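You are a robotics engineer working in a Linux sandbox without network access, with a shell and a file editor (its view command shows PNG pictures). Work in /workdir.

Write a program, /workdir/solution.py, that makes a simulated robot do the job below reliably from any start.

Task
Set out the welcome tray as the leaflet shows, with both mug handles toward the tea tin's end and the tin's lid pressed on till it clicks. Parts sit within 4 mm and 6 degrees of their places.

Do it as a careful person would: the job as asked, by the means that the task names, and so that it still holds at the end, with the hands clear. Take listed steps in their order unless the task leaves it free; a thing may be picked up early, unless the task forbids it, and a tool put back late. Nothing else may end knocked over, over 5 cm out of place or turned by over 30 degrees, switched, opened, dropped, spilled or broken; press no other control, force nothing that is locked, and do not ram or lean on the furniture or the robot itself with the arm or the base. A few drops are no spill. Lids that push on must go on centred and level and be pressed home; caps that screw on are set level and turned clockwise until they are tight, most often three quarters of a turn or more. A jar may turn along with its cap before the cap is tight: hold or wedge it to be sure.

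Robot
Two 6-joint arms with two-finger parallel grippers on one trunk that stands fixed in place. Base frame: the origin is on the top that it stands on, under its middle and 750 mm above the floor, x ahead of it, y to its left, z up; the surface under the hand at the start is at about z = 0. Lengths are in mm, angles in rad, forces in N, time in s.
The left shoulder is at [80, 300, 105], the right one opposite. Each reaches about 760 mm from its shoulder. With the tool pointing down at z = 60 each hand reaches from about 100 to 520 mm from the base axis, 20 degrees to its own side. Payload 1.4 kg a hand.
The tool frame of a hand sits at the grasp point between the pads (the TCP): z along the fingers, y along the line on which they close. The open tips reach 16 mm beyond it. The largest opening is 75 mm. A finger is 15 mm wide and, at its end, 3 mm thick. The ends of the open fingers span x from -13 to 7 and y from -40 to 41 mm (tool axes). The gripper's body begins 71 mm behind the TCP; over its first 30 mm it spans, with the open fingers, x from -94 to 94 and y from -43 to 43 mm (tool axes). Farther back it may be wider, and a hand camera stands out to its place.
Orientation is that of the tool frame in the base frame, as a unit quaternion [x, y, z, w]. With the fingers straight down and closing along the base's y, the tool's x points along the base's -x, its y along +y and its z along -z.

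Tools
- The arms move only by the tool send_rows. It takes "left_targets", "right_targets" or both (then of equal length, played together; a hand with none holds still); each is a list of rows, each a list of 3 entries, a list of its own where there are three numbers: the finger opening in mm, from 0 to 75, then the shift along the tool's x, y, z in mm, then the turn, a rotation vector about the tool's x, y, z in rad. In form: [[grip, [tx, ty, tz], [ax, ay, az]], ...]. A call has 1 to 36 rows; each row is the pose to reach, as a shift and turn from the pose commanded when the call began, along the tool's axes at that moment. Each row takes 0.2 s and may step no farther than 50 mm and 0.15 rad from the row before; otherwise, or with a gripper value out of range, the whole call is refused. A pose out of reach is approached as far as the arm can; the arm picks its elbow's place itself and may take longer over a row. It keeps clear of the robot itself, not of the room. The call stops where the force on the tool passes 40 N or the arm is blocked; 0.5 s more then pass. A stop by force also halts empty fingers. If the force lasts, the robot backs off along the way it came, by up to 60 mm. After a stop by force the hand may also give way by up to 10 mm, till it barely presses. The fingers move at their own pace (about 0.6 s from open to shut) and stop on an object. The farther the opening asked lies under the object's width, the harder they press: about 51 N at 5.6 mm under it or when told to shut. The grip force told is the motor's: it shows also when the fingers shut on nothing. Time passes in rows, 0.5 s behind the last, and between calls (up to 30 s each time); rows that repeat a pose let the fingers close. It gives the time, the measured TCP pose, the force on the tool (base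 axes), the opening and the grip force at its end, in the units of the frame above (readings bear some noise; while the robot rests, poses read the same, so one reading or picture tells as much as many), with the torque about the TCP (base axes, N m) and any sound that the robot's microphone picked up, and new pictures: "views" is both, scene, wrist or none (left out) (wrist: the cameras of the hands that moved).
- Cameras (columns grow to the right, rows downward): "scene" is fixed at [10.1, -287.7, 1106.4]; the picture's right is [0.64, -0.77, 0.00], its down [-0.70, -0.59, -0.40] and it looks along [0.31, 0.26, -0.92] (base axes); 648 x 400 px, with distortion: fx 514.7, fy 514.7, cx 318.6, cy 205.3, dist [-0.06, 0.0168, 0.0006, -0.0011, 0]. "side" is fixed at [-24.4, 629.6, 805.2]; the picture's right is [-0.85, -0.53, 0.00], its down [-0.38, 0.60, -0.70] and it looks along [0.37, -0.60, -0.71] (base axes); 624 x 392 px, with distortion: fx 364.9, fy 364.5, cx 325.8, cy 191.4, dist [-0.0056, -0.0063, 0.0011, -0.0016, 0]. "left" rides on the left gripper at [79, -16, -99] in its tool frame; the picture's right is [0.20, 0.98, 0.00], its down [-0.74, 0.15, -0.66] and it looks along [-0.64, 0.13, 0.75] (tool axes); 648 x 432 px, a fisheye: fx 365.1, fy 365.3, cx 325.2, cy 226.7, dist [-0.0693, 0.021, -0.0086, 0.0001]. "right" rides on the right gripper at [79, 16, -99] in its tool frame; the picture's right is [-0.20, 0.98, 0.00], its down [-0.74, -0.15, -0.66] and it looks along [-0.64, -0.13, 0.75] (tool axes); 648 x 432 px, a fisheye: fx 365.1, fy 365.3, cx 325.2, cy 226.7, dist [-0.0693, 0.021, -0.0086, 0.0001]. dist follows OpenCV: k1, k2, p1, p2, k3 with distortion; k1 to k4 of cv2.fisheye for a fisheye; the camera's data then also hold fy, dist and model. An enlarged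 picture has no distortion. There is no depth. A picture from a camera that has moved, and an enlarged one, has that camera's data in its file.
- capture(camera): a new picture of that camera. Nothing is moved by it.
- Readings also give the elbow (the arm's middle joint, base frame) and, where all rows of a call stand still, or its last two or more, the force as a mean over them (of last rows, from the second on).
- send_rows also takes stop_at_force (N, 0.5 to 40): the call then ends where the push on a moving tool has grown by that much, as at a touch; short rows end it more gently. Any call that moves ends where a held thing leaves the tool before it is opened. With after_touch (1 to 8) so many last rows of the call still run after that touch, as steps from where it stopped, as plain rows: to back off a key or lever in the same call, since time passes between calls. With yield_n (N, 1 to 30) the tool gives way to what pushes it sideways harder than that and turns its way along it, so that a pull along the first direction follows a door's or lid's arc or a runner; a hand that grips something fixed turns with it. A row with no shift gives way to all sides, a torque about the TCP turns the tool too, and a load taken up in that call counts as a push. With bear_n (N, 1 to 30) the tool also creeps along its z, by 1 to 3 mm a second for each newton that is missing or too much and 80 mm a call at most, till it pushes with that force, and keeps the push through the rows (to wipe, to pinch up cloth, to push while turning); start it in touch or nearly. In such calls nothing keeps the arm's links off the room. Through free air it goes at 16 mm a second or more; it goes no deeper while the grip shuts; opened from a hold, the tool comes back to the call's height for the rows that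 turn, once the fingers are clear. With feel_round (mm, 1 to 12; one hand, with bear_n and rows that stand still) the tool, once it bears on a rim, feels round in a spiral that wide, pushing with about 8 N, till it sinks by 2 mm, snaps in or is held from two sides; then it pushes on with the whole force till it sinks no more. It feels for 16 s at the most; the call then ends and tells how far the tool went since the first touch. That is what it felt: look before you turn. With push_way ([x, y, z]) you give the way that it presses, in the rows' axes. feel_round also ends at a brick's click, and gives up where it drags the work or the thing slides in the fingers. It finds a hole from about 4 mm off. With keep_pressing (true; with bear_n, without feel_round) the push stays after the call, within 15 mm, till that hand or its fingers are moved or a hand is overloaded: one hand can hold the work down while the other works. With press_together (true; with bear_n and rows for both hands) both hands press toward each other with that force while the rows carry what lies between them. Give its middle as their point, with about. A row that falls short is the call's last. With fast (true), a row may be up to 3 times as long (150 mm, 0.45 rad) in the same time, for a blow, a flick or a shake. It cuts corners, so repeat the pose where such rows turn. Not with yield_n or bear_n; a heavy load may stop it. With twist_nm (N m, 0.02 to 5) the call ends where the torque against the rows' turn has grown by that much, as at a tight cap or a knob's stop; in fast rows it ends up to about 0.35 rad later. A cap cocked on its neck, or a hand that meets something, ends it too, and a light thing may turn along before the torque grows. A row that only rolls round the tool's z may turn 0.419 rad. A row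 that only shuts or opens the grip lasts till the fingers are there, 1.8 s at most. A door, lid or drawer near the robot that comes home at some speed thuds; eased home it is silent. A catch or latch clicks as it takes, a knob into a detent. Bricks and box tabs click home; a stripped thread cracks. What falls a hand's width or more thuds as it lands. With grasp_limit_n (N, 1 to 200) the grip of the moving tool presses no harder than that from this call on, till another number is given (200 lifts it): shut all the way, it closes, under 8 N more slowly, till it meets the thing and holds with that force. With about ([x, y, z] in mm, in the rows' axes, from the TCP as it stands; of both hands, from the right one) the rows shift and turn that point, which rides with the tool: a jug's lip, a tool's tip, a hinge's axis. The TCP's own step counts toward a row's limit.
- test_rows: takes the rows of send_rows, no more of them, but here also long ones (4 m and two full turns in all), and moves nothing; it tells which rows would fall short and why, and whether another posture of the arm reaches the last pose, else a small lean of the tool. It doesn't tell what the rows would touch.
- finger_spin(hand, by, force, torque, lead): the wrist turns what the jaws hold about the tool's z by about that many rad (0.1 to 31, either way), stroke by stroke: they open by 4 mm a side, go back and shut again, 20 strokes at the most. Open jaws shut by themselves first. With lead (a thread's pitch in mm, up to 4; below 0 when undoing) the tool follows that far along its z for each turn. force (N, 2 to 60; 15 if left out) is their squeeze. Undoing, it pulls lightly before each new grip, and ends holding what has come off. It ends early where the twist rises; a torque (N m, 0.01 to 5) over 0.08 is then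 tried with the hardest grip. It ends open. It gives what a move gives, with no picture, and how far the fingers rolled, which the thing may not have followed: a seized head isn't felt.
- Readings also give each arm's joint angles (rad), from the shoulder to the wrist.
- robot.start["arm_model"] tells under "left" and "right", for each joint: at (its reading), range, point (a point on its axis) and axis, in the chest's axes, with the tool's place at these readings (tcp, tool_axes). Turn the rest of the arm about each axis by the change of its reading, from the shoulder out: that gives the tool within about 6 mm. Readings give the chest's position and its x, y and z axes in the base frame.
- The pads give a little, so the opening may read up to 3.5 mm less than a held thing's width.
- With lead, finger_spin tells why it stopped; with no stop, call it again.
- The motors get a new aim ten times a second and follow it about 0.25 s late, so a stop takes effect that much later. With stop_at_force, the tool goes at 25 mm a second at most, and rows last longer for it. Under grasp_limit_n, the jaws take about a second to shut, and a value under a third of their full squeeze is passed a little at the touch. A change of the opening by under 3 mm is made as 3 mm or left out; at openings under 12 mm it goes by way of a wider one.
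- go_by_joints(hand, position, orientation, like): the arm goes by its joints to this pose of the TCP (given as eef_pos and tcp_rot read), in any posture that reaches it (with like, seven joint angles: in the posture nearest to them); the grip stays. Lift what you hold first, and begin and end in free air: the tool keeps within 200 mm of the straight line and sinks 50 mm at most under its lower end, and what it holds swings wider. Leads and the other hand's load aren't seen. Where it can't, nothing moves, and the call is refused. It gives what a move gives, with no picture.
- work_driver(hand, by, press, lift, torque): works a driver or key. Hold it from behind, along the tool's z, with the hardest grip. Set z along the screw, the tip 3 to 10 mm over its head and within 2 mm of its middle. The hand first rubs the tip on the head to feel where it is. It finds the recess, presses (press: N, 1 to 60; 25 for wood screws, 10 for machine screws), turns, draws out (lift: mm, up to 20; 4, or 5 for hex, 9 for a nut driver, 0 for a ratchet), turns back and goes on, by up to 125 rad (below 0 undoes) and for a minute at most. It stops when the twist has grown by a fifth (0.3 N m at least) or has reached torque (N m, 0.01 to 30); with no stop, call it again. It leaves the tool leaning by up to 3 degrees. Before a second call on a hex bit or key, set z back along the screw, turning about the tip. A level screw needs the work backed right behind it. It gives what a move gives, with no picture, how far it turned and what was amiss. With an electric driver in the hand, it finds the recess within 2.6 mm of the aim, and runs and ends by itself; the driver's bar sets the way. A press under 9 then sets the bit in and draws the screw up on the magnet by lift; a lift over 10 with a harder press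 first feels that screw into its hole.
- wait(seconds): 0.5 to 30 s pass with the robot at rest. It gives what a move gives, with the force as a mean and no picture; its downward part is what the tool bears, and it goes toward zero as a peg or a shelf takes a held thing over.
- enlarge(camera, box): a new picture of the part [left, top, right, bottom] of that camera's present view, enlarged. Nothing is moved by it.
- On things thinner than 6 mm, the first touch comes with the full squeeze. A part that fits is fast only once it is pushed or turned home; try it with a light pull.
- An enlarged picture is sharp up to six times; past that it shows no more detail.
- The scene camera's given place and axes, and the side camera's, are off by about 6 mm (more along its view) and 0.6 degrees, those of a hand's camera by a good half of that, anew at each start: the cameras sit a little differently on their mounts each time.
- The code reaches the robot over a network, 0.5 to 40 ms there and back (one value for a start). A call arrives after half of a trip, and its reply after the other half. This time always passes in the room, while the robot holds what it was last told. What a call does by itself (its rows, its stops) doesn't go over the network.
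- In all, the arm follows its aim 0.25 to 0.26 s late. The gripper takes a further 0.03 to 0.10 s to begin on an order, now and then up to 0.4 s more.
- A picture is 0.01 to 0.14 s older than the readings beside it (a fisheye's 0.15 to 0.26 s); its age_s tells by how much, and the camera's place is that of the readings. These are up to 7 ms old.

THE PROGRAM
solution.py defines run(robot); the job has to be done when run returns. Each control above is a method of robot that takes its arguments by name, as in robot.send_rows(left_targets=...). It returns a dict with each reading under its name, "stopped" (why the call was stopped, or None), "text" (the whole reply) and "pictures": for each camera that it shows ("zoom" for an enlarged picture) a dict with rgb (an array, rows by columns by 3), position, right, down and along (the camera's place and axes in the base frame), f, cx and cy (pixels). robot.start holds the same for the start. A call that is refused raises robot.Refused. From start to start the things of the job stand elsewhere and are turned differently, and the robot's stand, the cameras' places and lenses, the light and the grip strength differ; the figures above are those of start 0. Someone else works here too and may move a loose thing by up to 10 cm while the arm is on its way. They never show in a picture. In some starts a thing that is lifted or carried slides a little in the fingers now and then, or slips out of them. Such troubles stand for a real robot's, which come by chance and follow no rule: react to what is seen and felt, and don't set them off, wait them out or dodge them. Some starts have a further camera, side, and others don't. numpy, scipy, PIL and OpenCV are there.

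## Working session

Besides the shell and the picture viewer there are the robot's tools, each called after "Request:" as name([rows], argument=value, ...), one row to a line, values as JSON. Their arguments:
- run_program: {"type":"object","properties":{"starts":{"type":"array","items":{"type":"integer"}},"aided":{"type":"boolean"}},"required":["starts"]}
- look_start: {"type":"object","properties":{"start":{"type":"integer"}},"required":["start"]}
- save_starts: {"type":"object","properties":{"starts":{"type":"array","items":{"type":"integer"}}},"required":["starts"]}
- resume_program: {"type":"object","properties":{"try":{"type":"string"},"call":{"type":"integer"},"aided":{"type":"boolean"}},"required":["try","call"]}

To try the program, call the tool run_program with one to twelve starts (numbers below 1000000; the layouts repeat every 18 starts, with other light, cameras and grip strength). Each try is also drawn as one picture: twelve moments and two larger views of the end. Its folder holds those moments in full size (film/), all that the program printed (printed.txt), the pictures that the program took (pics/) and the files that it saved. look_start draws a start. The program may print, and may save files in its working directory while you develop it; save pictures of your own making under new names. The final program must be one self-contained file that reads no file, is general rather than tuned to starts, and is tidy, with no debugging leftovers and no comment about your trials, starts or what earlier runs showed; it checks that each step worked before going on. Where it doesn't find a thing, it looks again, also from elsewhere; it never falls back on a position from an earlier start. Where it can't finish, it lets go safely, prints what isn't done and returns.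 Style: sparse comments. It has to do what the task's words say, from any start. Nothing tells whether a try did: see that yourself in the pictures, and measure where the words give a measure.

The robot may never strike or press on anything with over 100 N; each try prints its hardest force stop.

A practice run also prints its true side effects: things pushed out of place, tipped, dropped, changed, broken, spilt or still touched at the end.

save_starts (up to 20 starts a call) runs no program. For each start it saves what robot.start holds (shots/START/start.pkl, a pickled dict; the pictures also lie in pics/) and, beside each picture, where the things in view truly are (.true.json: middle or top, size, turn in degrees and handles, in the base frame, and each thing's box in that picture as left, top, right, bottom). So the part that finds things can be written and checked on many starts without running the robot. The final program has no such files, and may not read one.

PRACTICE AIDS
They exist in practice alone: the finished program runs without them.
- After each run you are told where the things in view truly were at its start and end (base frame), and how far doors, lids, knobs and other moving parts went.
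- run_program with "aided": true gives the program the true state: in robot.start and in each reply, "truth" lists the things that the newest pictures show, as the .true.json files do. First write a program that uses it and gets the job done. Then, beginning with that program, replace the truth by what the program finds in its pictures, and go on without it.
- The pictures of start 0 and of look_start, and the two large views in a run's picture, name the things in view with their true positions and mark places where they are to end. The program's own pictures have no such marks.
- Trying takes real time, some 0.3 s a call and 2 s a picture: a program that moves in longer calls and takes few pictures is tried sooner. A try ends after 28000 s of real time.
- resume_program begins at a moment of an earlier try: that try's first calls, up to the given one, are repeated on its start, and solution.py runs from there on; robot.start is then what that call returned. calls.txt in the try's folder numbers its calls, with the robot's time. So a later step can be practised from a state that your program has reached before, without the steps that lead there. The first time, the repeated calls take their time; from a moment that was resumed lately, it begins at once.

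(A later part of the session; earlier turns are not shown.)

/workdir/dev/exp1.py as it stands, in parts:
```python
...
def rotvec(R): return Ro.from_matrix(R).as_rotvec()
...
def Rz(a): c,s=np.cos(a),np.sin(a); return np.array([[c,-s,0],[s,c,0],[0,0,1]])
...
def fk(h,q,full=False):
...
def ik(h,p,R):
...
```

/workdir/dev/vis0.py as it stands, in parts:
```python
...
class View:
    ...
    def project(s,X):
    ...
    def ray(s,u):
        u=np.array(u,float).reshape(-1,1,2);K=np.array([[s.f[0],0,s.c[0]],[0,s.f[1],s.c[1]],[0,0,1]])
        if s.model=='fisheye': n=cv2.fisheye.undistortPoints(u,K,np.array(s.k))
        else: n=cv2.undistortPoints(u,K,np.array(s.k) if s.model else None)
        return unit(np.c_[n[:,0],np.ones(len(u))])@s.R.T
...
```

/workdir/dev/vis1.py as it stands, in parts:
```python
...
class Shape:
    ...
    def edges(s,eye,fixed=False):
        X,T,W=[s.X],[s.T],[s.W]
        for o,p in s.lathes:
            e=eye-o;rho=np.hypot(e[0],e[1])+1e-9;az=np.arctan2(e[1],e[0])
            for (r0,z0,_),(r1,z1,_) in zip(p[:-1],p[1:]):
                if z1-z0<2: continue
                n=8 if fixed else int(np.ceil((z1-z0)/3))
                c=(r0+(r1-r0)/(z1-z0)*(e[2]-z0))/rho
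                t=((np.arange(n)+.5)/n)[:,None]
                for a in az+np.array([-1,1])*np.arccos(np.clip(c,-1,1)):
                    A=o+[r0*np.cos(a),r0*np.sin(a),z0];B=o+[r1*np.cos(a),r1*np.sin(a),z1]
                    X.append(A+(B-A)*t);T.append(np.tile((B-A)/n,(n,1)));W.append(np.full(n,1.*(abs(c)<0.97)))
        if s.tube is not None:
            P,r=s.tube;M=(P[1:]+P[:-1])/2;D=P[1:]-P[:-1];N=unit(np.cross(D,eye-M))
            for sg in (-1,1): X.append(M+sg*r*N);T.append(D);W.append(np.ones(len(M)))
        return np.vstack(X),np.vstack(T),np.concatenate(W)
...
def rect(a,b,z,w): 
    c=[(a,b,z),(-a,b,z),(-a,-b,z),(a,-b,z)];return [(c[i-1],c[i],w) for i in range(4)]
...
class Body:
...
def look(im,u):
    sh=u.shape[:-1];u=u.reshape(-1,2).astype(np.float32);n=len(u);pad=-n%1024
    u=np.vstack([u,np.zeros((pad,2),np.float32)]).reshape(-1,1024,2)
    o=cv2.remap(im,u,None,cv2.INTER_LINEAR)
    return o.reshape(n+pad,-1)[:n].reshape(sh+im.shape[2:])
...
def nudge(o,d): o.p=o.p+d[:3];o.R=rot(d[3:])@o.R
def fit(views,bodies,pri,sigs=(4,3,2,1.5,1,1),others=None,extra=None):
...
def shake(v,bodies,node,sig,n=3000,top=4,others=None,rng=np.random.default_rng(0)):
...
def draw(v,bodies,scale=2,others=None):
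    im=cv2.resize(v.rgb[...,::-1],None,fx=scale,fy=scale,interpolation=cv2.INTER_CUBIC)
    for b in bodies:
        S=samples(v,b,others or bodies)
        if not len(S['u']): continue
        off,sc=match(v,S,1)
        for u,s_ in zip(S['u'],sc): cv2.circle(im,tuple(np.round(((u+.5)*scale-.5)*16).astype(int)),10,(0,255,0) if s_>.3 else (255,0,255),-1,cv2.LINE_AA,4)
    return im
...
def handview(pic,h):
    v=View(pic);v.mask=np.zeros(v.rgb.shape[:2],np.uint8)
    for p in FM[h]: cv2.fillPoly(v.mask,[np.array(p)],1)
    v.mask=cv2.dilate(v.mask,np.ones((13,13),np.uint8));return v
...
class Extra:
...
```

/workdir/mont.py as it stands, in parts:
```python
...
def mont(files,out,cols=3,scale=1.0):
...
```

View /workdir/v/a.png

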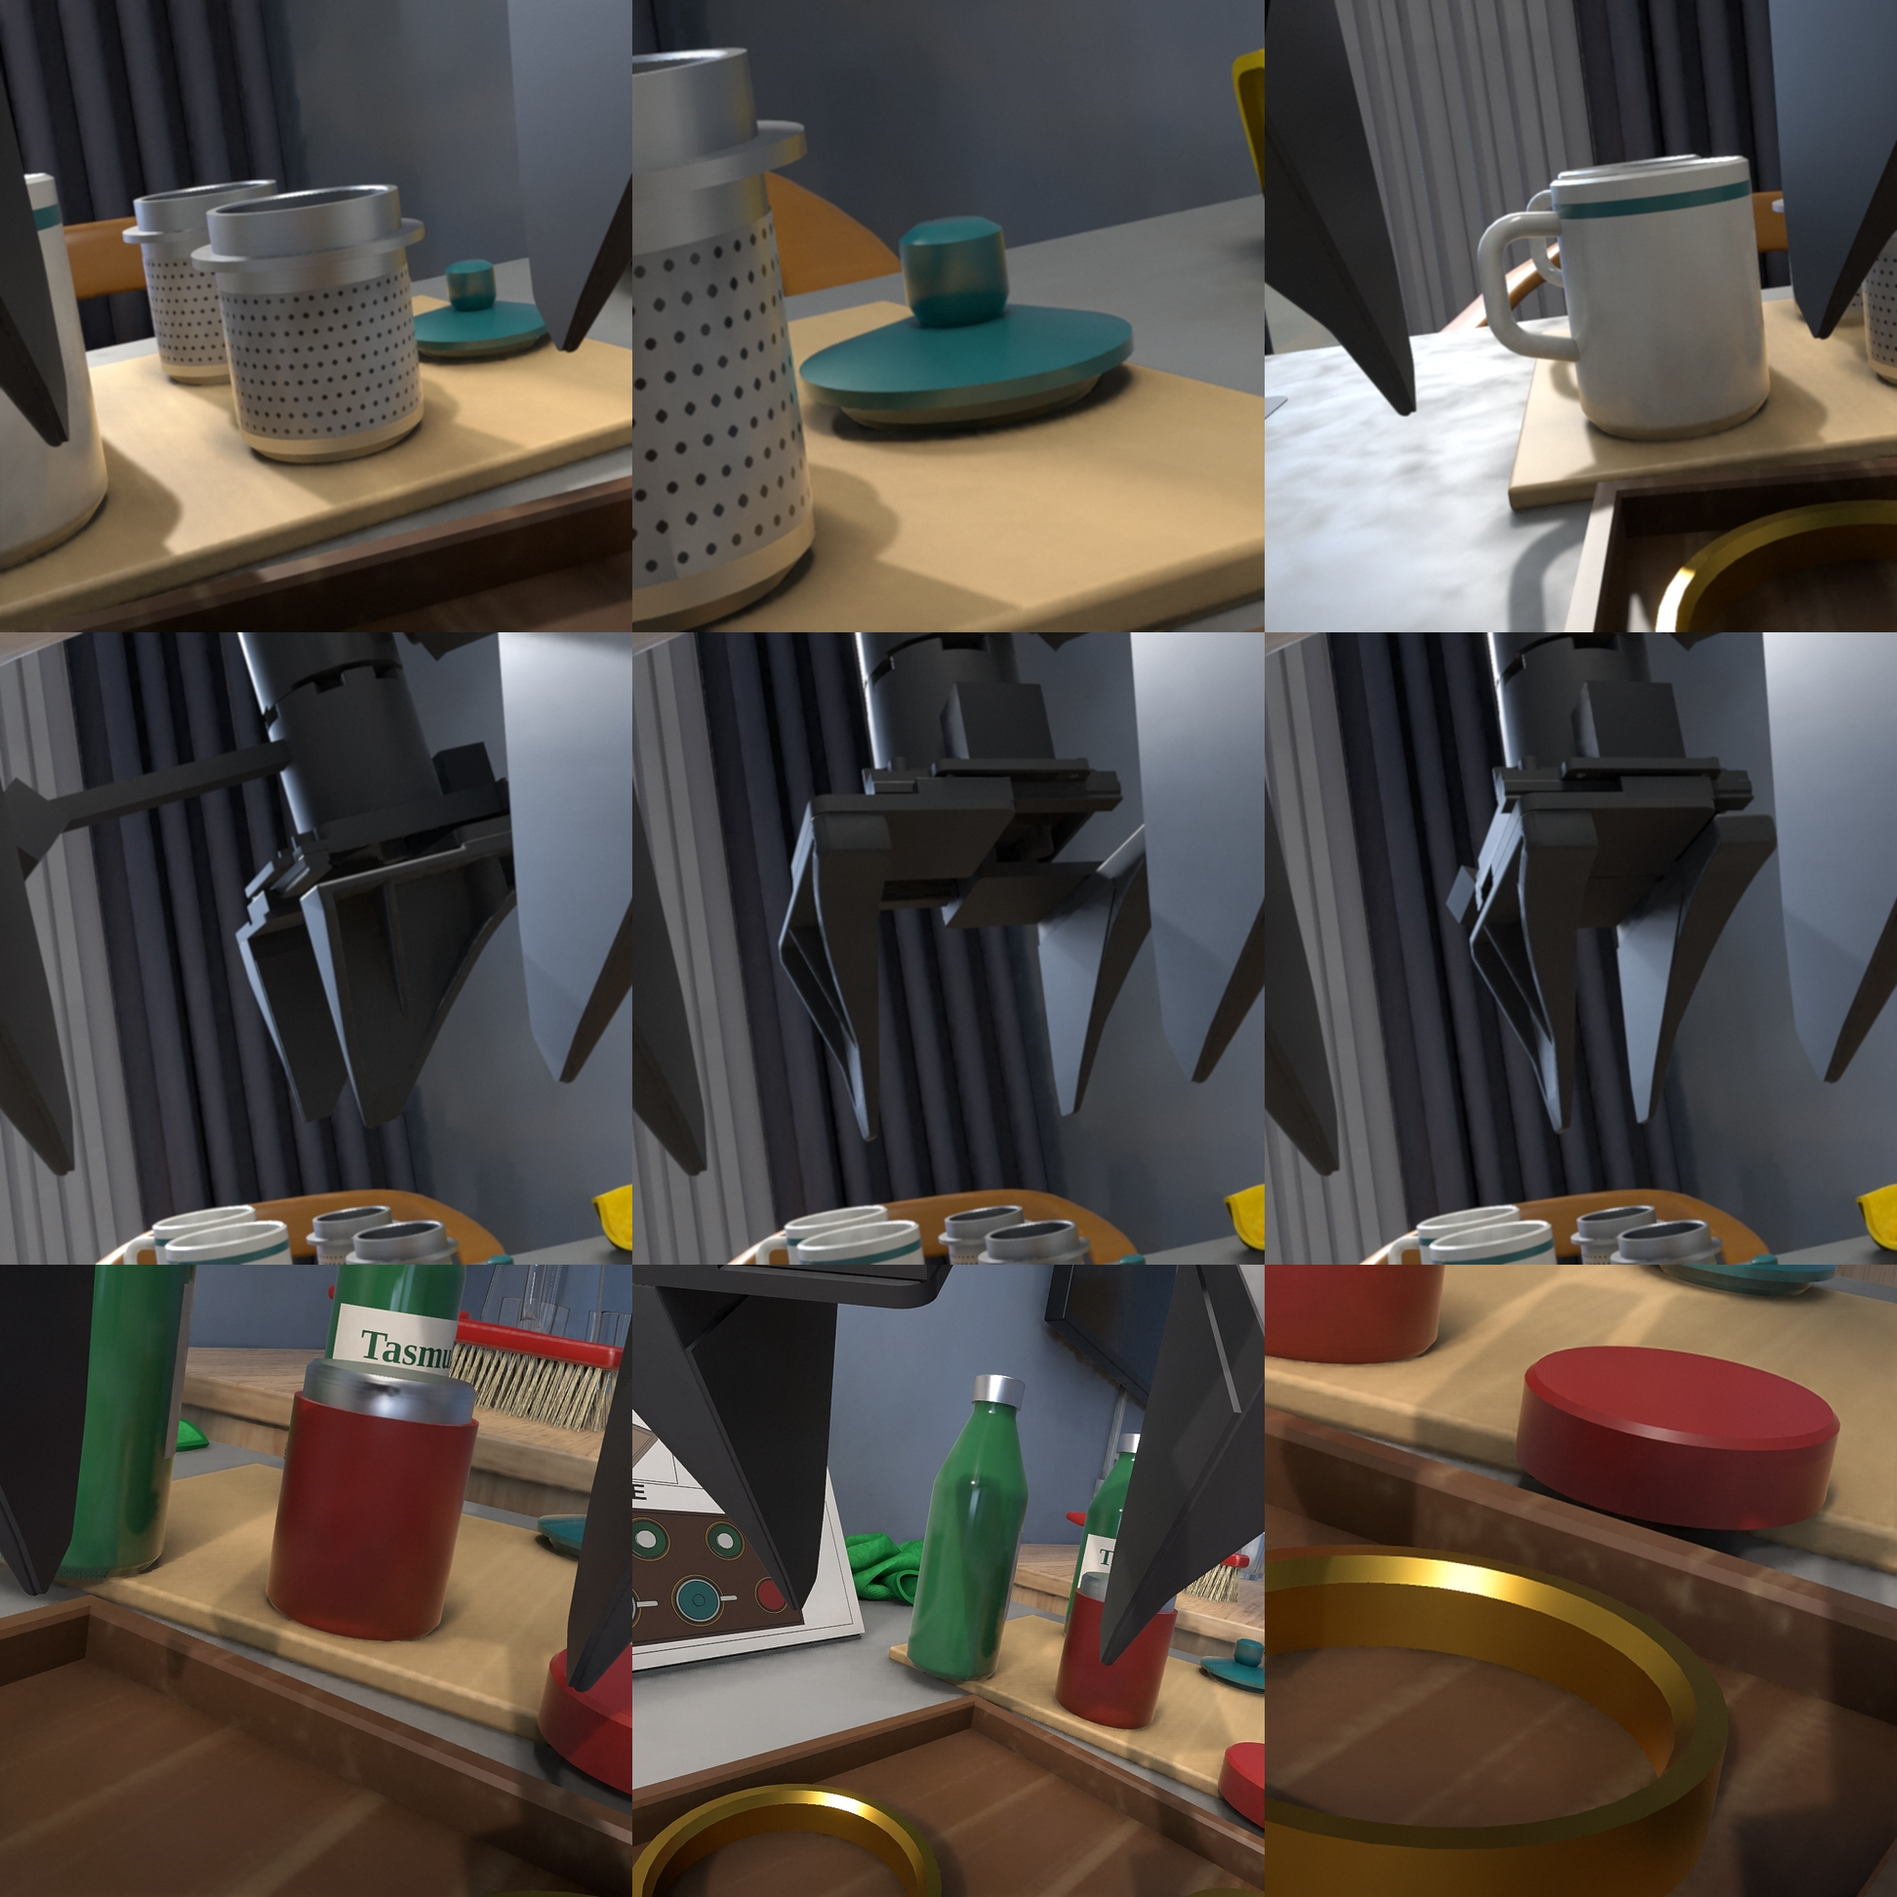

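```bash
cd /workdir; cat > dev/t5.py <<'E'
from vis1 import *
import sys
sys.path.insert(0,'.');from mont import mont
np.set_printoptions(precision=2,suppress=True,linewidth=200)
L=lambda p,**k:Shape([((0,0,0),p)],**k)
def handle(d):
    a=np.linspace(0,np.pi/2,5);x,z1,z0,c=d['hx'],d['hz1'],d['hz0'],d['hc']
    P=[(t,z1) for t in np.linspace(36,x-c,5)[:-1]]+[(x-c+c*np.sin(t),z1-c+c*np.cos(t)) for t in a]+[(x,t) for t in np.linspace(z1-c,z0+c,8)[1:-1]]+[(x-c+c*np.cos(t),z0+c-c*np.sin(t)) for t in a]+[(t,z0) for t in np.linspace(x-c,36,5)[1:]]
    return np.array([(x,0,z) for x,z in P]),d['hr']
SH={
'mug':(lambda d:L([(0,0,0),(d['r0'],0,.5),(d['r'],d['z1'],.5),(d['r'],d['b0'],1),(d['r'],d['b1'],1),(d['r'],d['h']-d['c'],1),(d['r']-d['c'],d['h'],0),(d['ri'],d['h']-d['ci'],1),(d['ri'],5,0),(0,5,0)],tube=handle(d)),dict(r0=31,z1=3,r=34,b0=72,b1=77,h=85,c=1.5,ri=30,ci=1,hx=60,hz1=68,hz0=26,hc=10,hr=4),['h']),
'inf':(lambda d:L([(0,0,0),(d['r0'],0,.5),(d['r'],d['z1'],.5),(d['r'],d['f0'],0),(d['rf'],d['f0'],1),(d['rf'],d['f1'],1),(d['rc'],d['f1'],.5),(d['rc'],d['h'],1),(d['ri'],d['h']-d['ci'],1),(d['ri'],3,0),(0,3,0)]),dict(r0=24,z1=3,r=27,f0=54,rf=33,f1=57,rc=27,h=69,ri=24,ci=1),['h']),
'lid':(lambda d:L([(0,0,0),(d['r0'],0,.5),(d['r1'],d['z1'],0),(d['r1'],d['z2'],0),(d['r'],d['z2'],1),(d['r'],d['z3'],1),(d['rn'],d['z4'],.5),(d['rk'],d['z5'],0),(d['rk'],d['z6'],.5),(d['rt'],d['h'],1),(0,d['h'],0)]),dict(r0=21,r1=24,z1=3,z2=6,r=29,z3=9,rn=7.5,z4=14,rk=9,z5=17,z6=28,rt=6,h=31),['h']),
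'tin':(lambda d:L([(0,0,0),(d['r0'],0,.5),(d['r'],d['z1'],.5),(d['r'],d['z2'],1),(d['rn'],d['z2'],.5),(d['rn'],d['z3'],.5),(d['rt'],d['h'],1),(0,d['h'],0)]),dict(r0=24,z1=2,r=26,z2=58,rn=24.5,z3=68,rt=23,h=70),['h']),
'cap':(lambda d:L([(0,0,0),(d['r'],0,1),(d['r'],d['z1'],1),(d['rt'],d['h'],.5),(0,d['h'],0)]),dict(r=27.5,z1=14,rt=26.5,h=15),['h']),
'bot':(lambda d:L([(0,0,0),(d['r0'],0,.5),(d['r'],d['z1'],.5),(d['r'],d['z2'],0),(d['rn'],d['z3'],0),(d['rn'],d['z4'],0),(d['rc'],d['z4'],1),(d['rc'],d['h'],1),(0,d['h'],0)]),dict(r0=24,z1=3,r=27,z2=105,rn=11.5,z3=144,z4=150,rc=13,h=164),['h']),
'board':(lambda d:Shape([],rect(d['a'],d['b'],d['h'],1)+rect(d['a'],d['b'],d['z0'],1),[[(-d['a'],-d['b'],d['z0']),(d['a'],d['b'],d['h'])]]),dict(a=100,b=135,h=8,z0=0),['h']),
}
def tray2(d):
    la=[]
    for (x,y),r in zip([(-60,52),(60,52),(-120,-42),(0,-42),(125,-42)],[d['rb']]*2+[d['rb']+7]*2+[d['rb']-1]):
        la.append(((x,y,0),[(r+d['w'],d['fl'],.5),(r+d['w'],d['top'],1),(r+d['c'],d['top'],1),(r,d['top']-d['cz'],1),(r,d['fl'],.5)]))
    a,b,t,h=d['a'],d['b'],d['t'],d['h']
    return Shape(la,rect(a,b,h,1)+rect(a-t,b-t,h,1)+rect(a,b,d['z0'],1)+rect(a-t,b-t,d['fl'],.5),
        [[(-a,-b,0),(a,t-b,h)],[(-a,b-t,0),(a,b,h)],[(-a,-b,0),(t-a,b,h)],[(a-t,-b,0),(a,b,h)]])
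SH['tray']=(tray2,dict(rb=28,w=5.3,c=1.7,cz=2,fl=10,top=21.5,a=178,b=98,t=5.2,h=22,z0=4),['h'])
B=[]
def add(k,x,y,z,yaw=0):
    b=Body(SH[k][0](SH[k][1]),[x,y,z],Rz(np.radians(yaw)));b.k=k;B.append(b)
add('tray',324,11,0,-97);add('board',355,335,0,-90);add('board',355,-325,0,-90)
add('mug',263+14.5,281+3.9,8,-165);add('mug',264+13,392-7.5,8,150);add('inf',377,285,8);add('inf',377,385,8);add('lid',458,335,8);add('lid',314,-410,8)
add('bot',449,-234,8);add('bot',418,-395,8);add('tin',365,-258,8);add('cap',275,-227,8)
D=pickle.load(open('dev/pnp2.pkl','rb'))
Y={'left':(np.radians([0.8,-0.2,.8,3.1,.16,.53]),[-2.2,.4,.6],[9,-3,-3.8]),'right':(np.radians([.46,-.05,.55,-1.94,.06,-.55]),[2.9,.8,-4.5],[-2.8,-4.3,2.5])}
def prior(h,rd,v):
    tp=np.array(rd[h+'_eef_pos']);tR=Ro.from_quat(rd[h+'_tcp_rot']).as_matrix();a,Bm=fk(h,ik(h,tp,tR)+Y[h][0])
    return a+Y[h][2]+Bm@(tR.T@(v.p-tp)+Y[h][1]),Bm@tR.T@v.R
if __name__=='__main__':
  V=[]
  for f,I in (('runs/006_start6/log.pkl',range(23)),('runs/007_start6/log.pkl',(0,1,2,3,4,5,16,17,18,19,20,21))):
    Lg=pickle.load(open(f,'rb'))
    for i in I:
        h,rd,pic,_=Lg[i]
        if h[-1]=='z':
            v=View(pic);par=V[-1];v.p,v.R=par.p,par.R
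            g=np.stack(np.meshgrid(np.arange(v.rgb.shape[1]),np.arange(v.rgb.shape[0])),-1).reshape(-1,2)
            v.mask=look(par.mask,par.project(v.p+100*v.ray(g))).reshape(v.rgb.shape[:2]);h=h[:-1]
            stat=fit([v],B,{v:(v.p,v.R,[.5,.5,.5,.002,.002,.002])},(4,3,2));v.z=1
        else:
            v=handview(pic,h);v.p,v.R=p0,R0=prior(h,rd,v);v.z=0
            nudge(v,shake(v,B,v,np.array([3,3,3,.01,.01,.01]),top=1)[0])
            stat=fit([v],B,{v:(p0,R0,[5,5,5,.02,.02,.02])},(3,2,1.5,1.5))
        v.h=h;v.rd=rd;V.append(v)
  for st,h,rd,pic,p,R in D[:44:3]:
    v=handview(pic,h);v.p,v.R=p,R;v.z=0;v.h=h;v.rd=rd;V.append(v)
  pri={v:(v.p,v.R,[3,3,3,.01,.01,.01]) for v in V}
  for b in B: pri[b]=(b.p,b.R,[2,2,.3 if b.k=='tray' else .01,.0003,.0003,.02]) 
  for b in B[1:3]: pri[b]=(b.p,b.R,[.5,.5,.01,.0003,.0003,.005])
  fit(V,B,pri,(3,2))
  class Multi:
    def __init__(s): s.E=[Extra(m,d,[x for x in d if x not in fx],[b for b in B if b.k==k]) for k,(m,d,fx) in SH.items()];s.n=sum(e.n for e in s.E)
    def jac(s,*a): return np.hstack([e.jac(*a) for e in s.E])
    def step(s,x):
        for e in s.E: e.step(np.clip(x[:e.n],-1,1));x=x[e.n:]
  stat=fit(V,B,pri,(3,3,2,2,2,1.5,1.5,1.5,1,1,1),extra=Multi())
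  for k,(m,d,fx) in SH.items(): print(k,{a:round(x,1) for a,x in d.items()},np.mean([s for (v,b),s in stat.items() if b.k==k],0))
  for b in B: print(b.k,b.p,np.degrees(rotvec(b.R))[2].round(1))
  pickle.dump(({k:x[1] for k,x in SH.items()},[(b.p,b.R) for b in B],[(v.pic,v.mask,v.p,v.R,v.h,v.rd,v.z) for v in V]),open('dev/shapes.pkl','wb'))
  mont([draw(v,B,1)[::-1,::-1] for v in V if v.z],'v/a.png',3,1)
E
time python3 dev/t5.py
```

```text
Traceback (most recent call last):
  File "/workdir/dev/t5.py", line 65, in <module>
    stat=fit(V,B,pri,(3,3,2,2,2,1.5,1.5,1.5,1,1,1),extra=Multi())
  File "/workdir/dev/vis1.py", line 109, in fit
    if extra: cols+=range(N,N+ne);A.append(extra.jac(v,b,S))
                                           ~~~~~~~~~^^^^^^^
  File "/workdir/dev/t5.py", line 62, in jac
    def jac(s,*a): return np.hstack([e.jac(*a) for e in s.E])
                                     ~~~~~^^^^
  File "/workdir/dev/vis1.py", line 161, in jac
    out.append(((X[S['idx']]-X0)*g).sum(1)/.01)
                 ~^^^^^^^^^^
IndexError: index 480 is out of bounds for axis 0 with size 480

real	0m24.060s
user	0m23.016s
sys	0m3.699s
```

View /workdir/v/a.png

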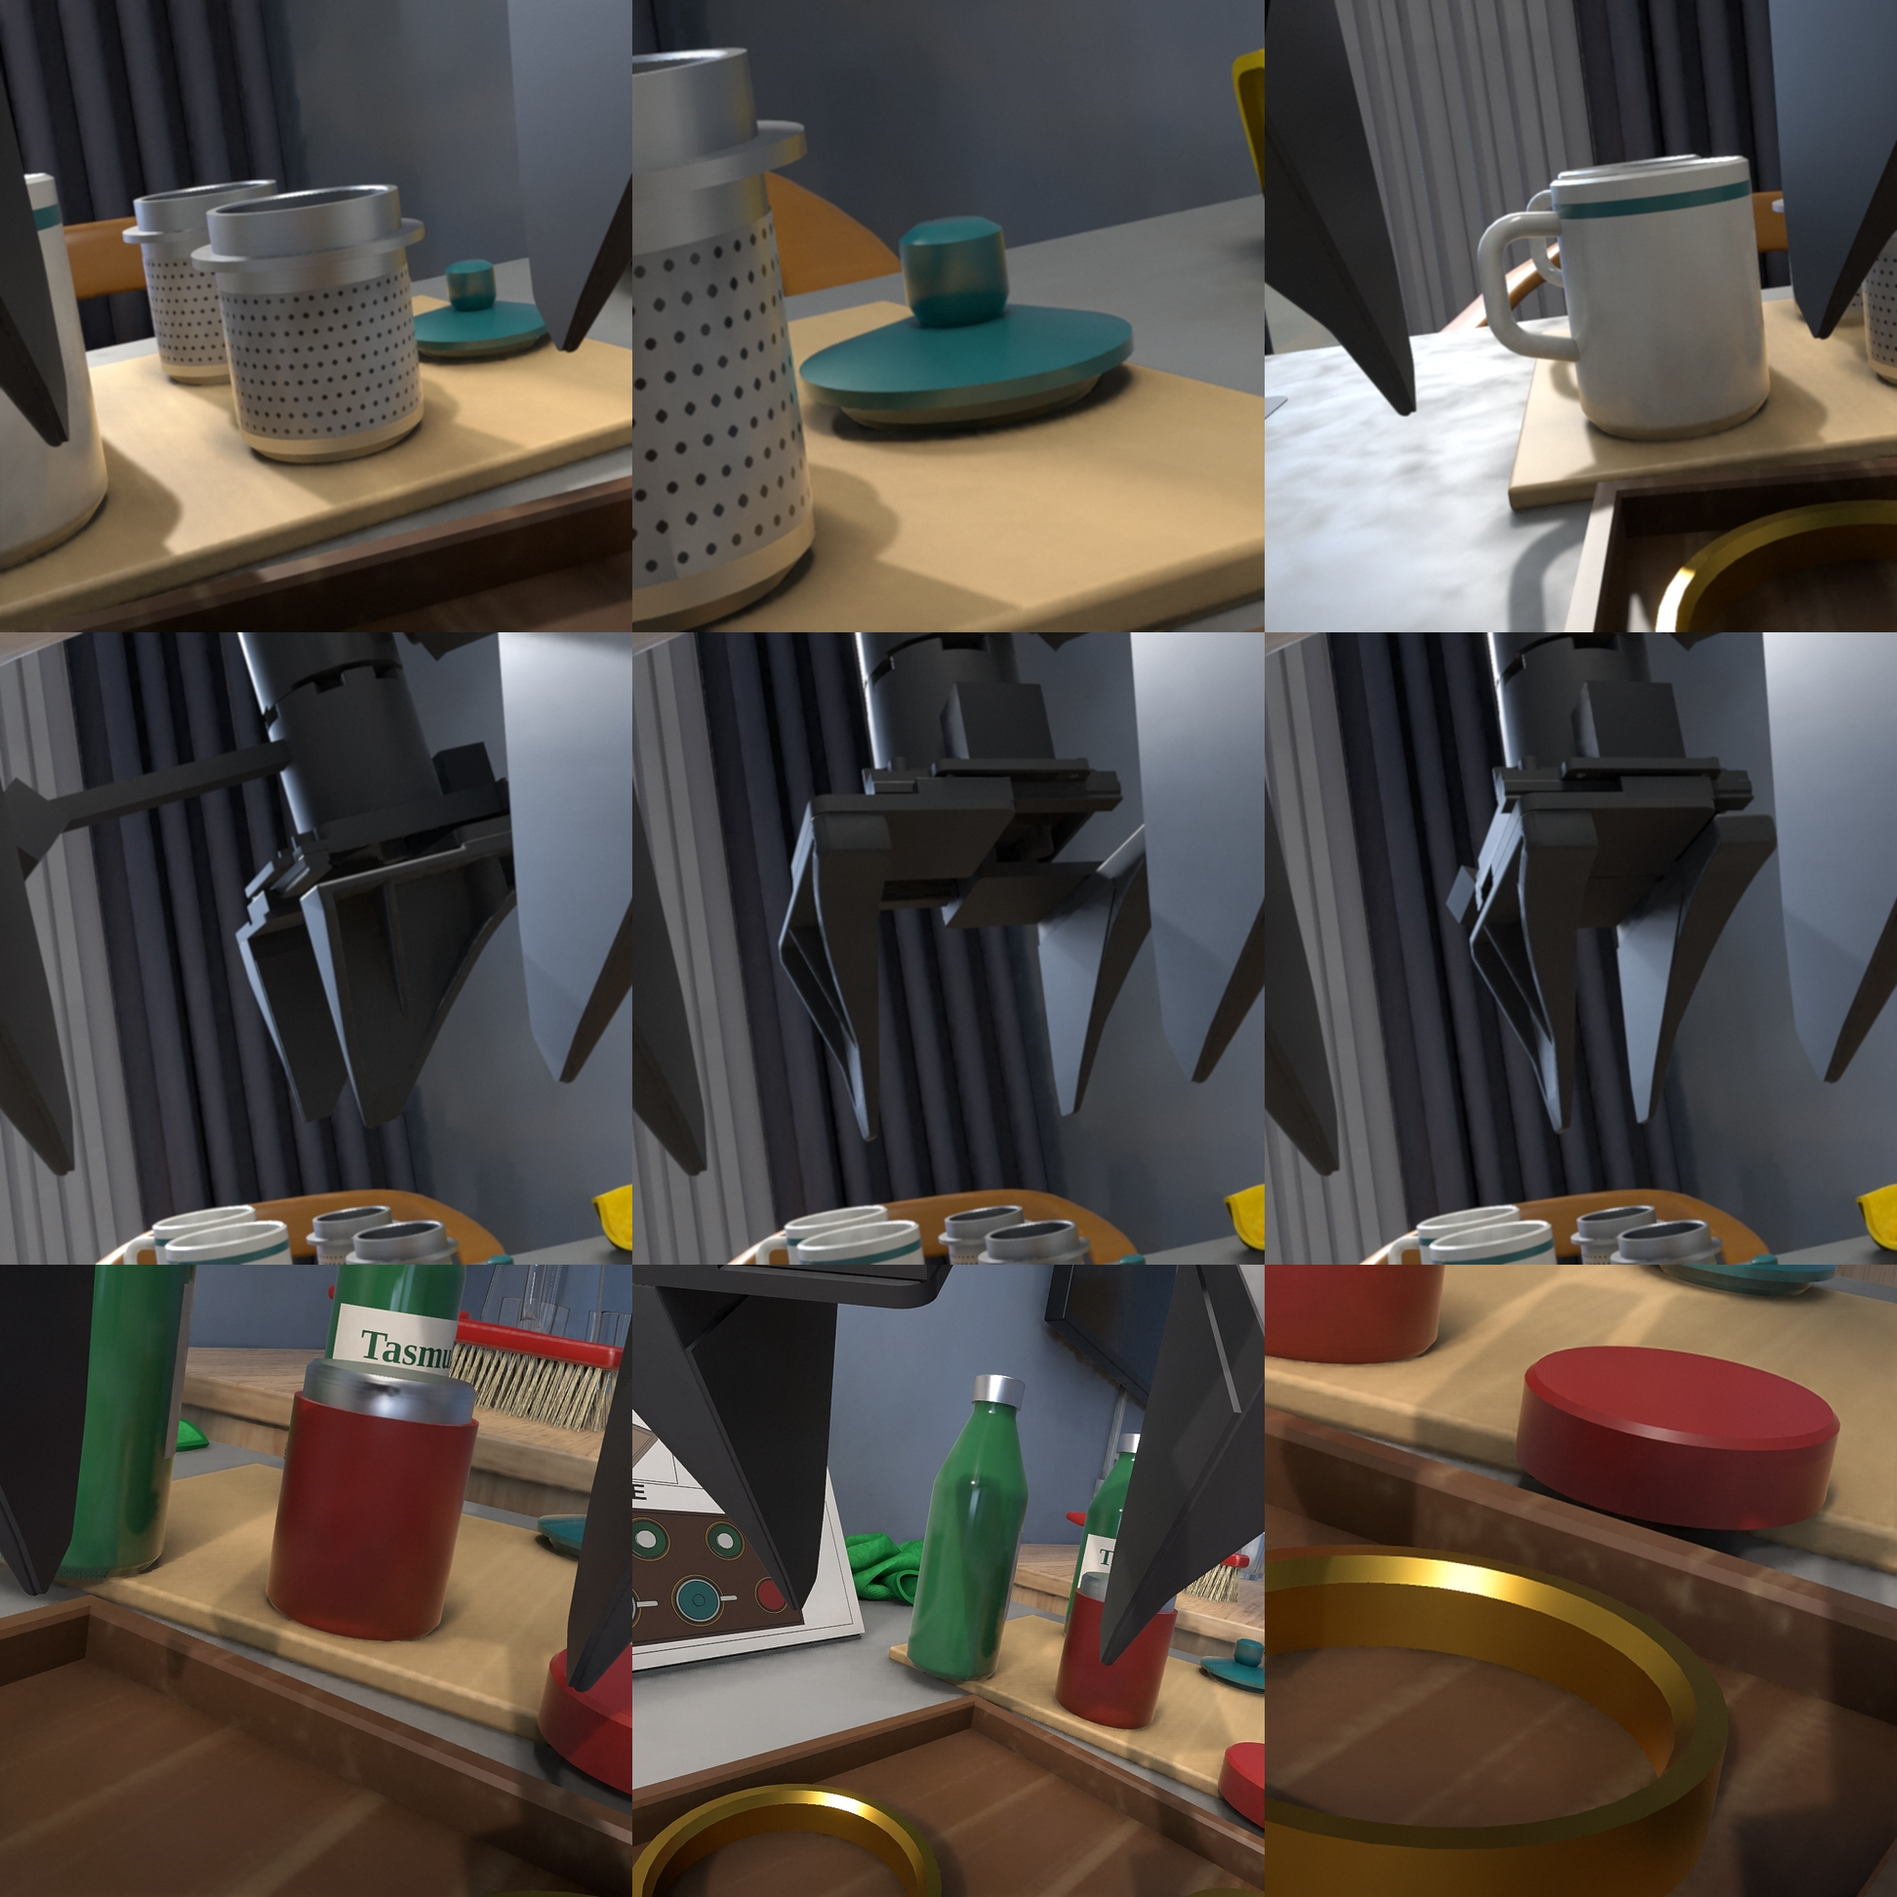

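```bash
cd /workdir; python3 - <<'E'
s=open('dev/vis1.py').read()
s=s.replace("if z1-z0<2: continue","if z1-z0<2 and not fixed: continue")
s=s.replace("c=(r0+(r1-r0)/(z1-z0)*(e[2]-z0))/rho","c=(r0+(r1-r0)/(z1-z0+1e-6)*(e[2]-z0))/rho")
s=s.replace("1.*(abs(c)<0.97)","1.*(abs(c)<0.97 and z1-z0>1.5)")
s=s.replace("n=8 if fixed","n=12 if fixed")
open('dev/vis1.py','w').write(s)
E
time python3 dev/t5.py
```

```text
mug {'r0': 30.2, 'z1': 5.6, 'r': 34.1, 'b0': 74.1, 'b1': 79.0, 'h': 85, 'c': -0.1, 'ri': 30.4, 'ci': -0.3, 'hx': 58.2, 'hz1': 73.0, 'hz0': 30.6, 'hc': 10.1, 'hr': 4.0} [  0.6    0.51 224.36]
inf {'r0': 22.9, 'z1': 4.0, 'r': 26.9, 'f0': 55.0, 'rf': 33.0, 'f1': 58.1, 'rc': 27.1, 'h': 69, 'ri': 24.3, 'ci': 0.6} [  0.52   0.64 214.54]
lid {'r0': 20.5, 'r1': 23.8, 'z1': 3.1, 'z2': 6.3, 'r': 28.9, 'z3': 9.2, 'rn': 6.8, 'z4': 14.2, 'rk': 8.6, 'z5': 17.7, 'z6': 29.2, 'rt': 8.3, 'h': 31} [  0.54   0.55 257.45]
tin {'r0': 23.9, 'z1': 0.9, 'r': 25.3, 'z2': 60.3, 'rn': 23.7, 'z3': 70.1, 'rt': 22.2, 'h': 70} [  0.61   0.53 250.21]
cap {'r': 27.2, 'z1': 13.5, 'rt': 26.1, 'h': 15} [  0.72   0.38 137.18]
bot {'r0': 22.0, 'z1': 3.3, 'r': 26.5, 'z2': 104.3, 'rn': 11.6, 'z3': 145.0, 'z4': 150.0, 'rc': 13.5, 'h': 164} [  0.6    0.54 117.75]
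board {'a': 99.4, 'b': 134.4, 'h': 8, 'z0': 1.7} [ 0.69  0.48 90.39]
tray {'rb': 28.4, 'w': 4.8, 'c': 1.3, 'cz': 3.1, 'fl': 10.0, 'top': 21.2, 'a': 178.0, 'b': 97.9, 't': 5.3, 'h': 22, 'z0': 3.8} [  0.71   0.43 819.79]
tray [323.8   11.12   0.19] -97.0
board [354.73 334.75  -0.02] -90.0
board [ 354.86 -324.57   -0.01] -90.0
mug [276.97 284.85   8.  ] -165.1
mug [276.89 385.01   8.  ] 149.6
inf [377.11 284.91   8.01] -0.0
inf [377.02 385.09   8.01] -0.0
lid [457.93 334.74   8.  ] 0.0
lid [ 314.03 -409.63    8.  ] -0.0
bot [ 449.21 -234.22    8.  ] 0.0
bot [ 417.98 -394.65    8.  ] 0.0
tin [ 365.51 -258.21    8.01] 0.0
cap [ 275.54 -227.26    8.  ] 0.0
real	0m56.869s
user	1m28.155s
sys	0m3.560s
```

View /workdir/v/a.png

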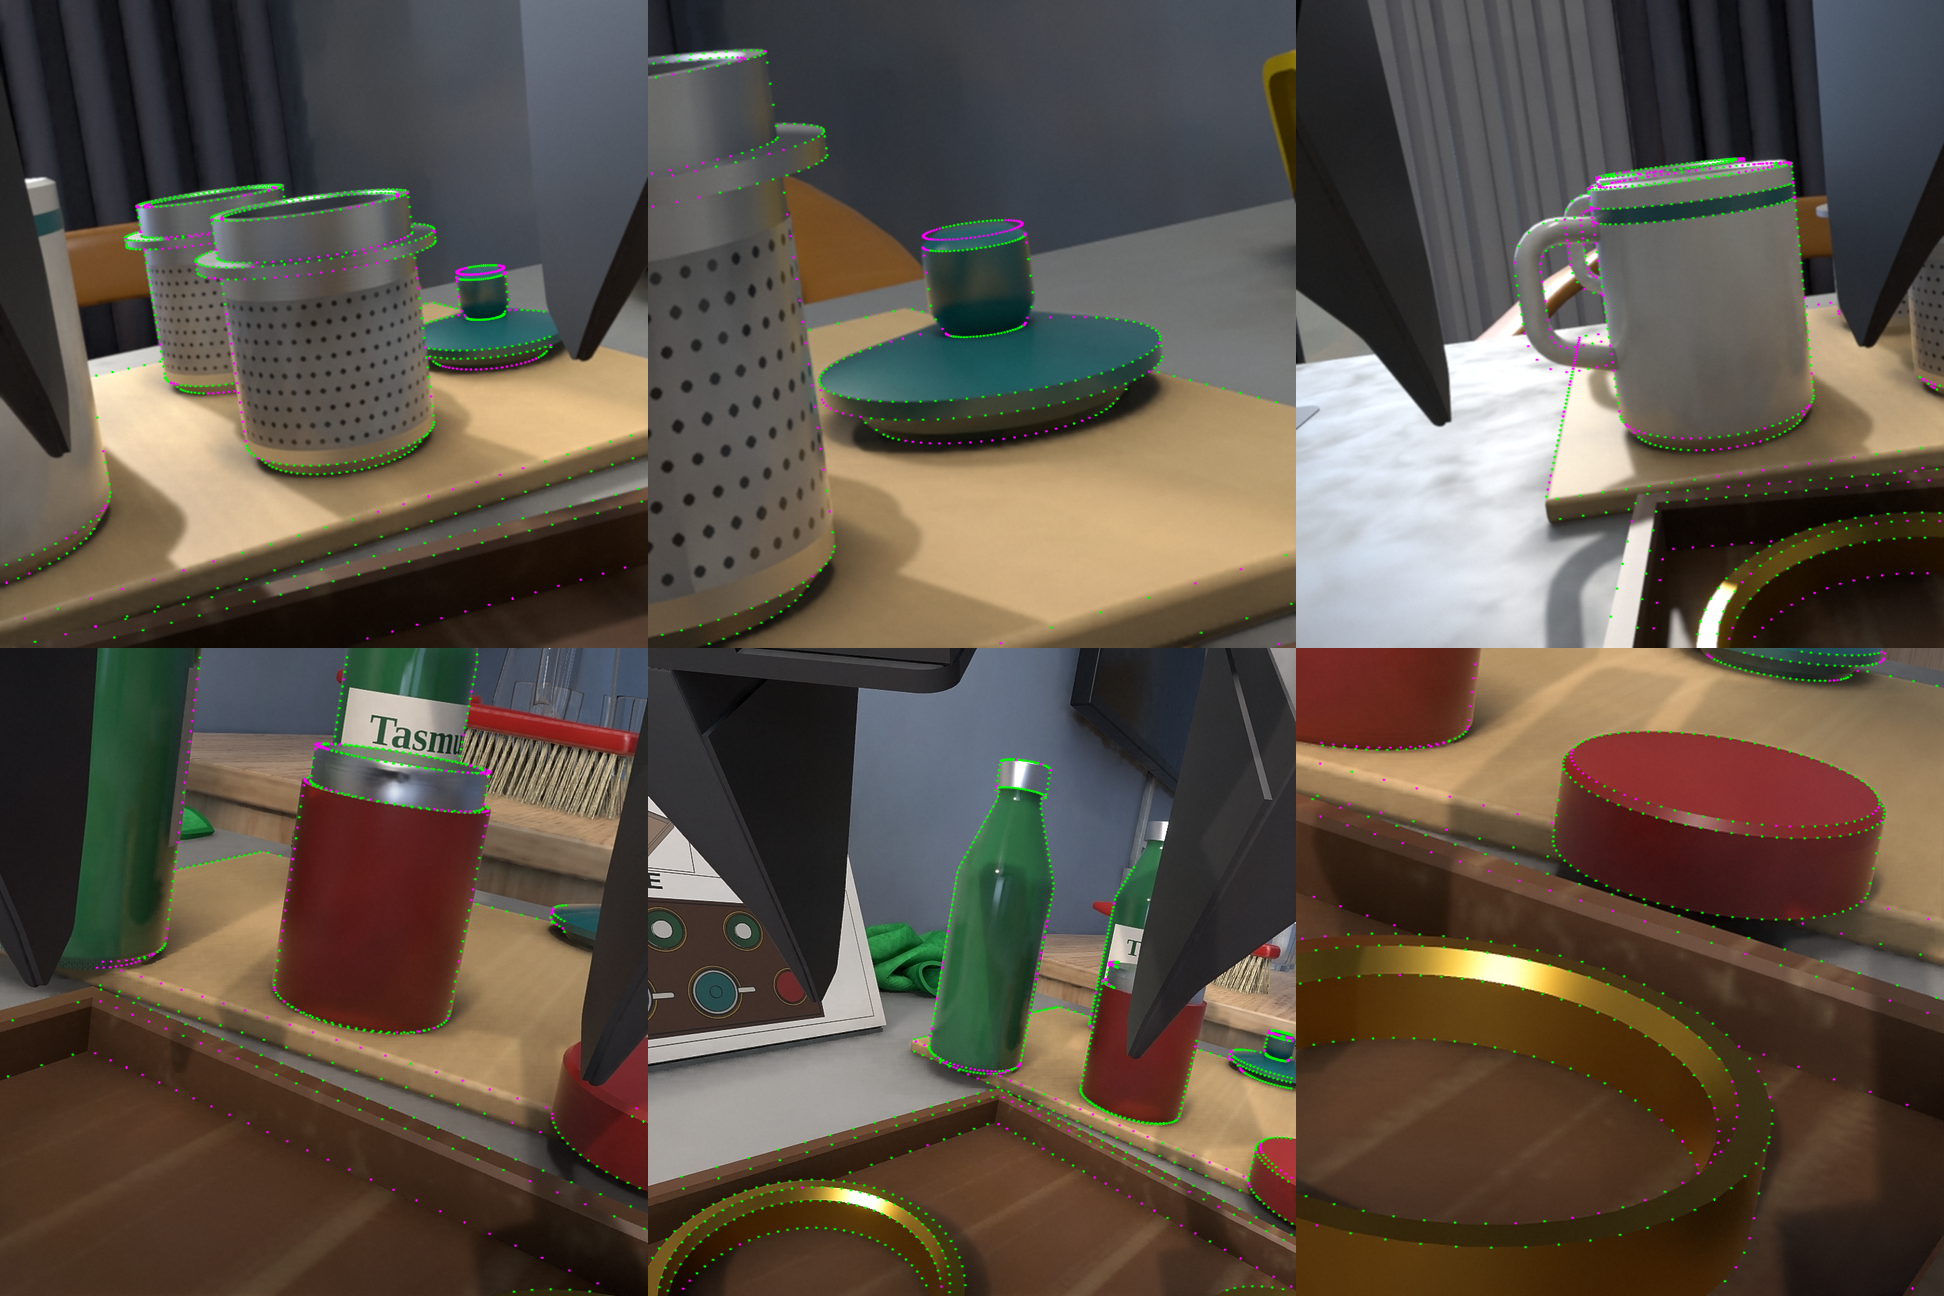

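```bash
cd /workdir; cat > dev/t6.py <<'E'
from t5 import *
Lg=pickle.load(open('runs/007_start6/log.pkl','rb'))
def truetool(h,rd):
    tp=np.array(rd[h+'_eef_pos']);tR=Ro.from_quat(rd[h+'_tcp_rot']).as_matrix();a,Bm=fk(h,ik(h,tp,tR)+Y[h][0]);return a+Y[h][2],Bm
def ortho(v,p,R,ax,fix,lo,hi,s=4):
    a=np.arange(lo[0],hi[0],1/s);z=np.arange(lo[1],hi[1],1/s);A,Z=np.meshgrid(a,z)
    X=np.stack([A,A*0+fix,Z] if ax==0 else [A*0+fix,A,Z],-1)@R.T+p
    im=cv2.remap(v.rgb,v.project(X).astype(np.float32),None,cv2.INTER_CUBIC)[...,::-1];im=(255*(im/255)**.55).astype(np.uint8).copy()
    for t in range(-200,200,20):
        x=int((t-lo[0])*s);y=int((t-lo[1])*s);c=(0,0,255) if t==0 else (0,200,200)
        cv2.line(im,(x,0),(x,9999),c,1);cv2.line(im,(0,y),(9999,y),c,1);cv2.putText(im,str(t),(x+2,12),0,.4,(255,255,255));cv2.putText(im,str(t),(2,y-2),0,.4,(255,255,255))
    return im
ims=[]
for i,ax,fix,lo,hi in ((8,0,-40,(-110,-170),(110,25)),(11,1,0,(-80,-170),(80,25))):
    v=View(Lg[i][2]);v.p,v.R=prior('right',Lg[i][1],v);p,R=truetool('left',Lg[i][1]);print((v.p-p)@R)
    ims.append(ortho(v,p,R,ax,fix,lo,hi))
top=np.hstack(ims)
A=pickle.load(open('runs/005_start6/log.pkl','rb'))
im=cv2.resize((255*(A[23][2]['rgb'][130:,40:570,::-1]/255)**.6).astype(np.uint8),None,fx=2.868,fy=2.868,interpolation=cv2.INTER_CUBIC)
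cv2.imwrite('v/a.png',np.vstack([top,im[:,:top.shape[1]]]))
E
python3 dev/t6.py
```

```text
[  88.46 -329.84  -26.09]
[-324.69  -98.98   50.66]
```

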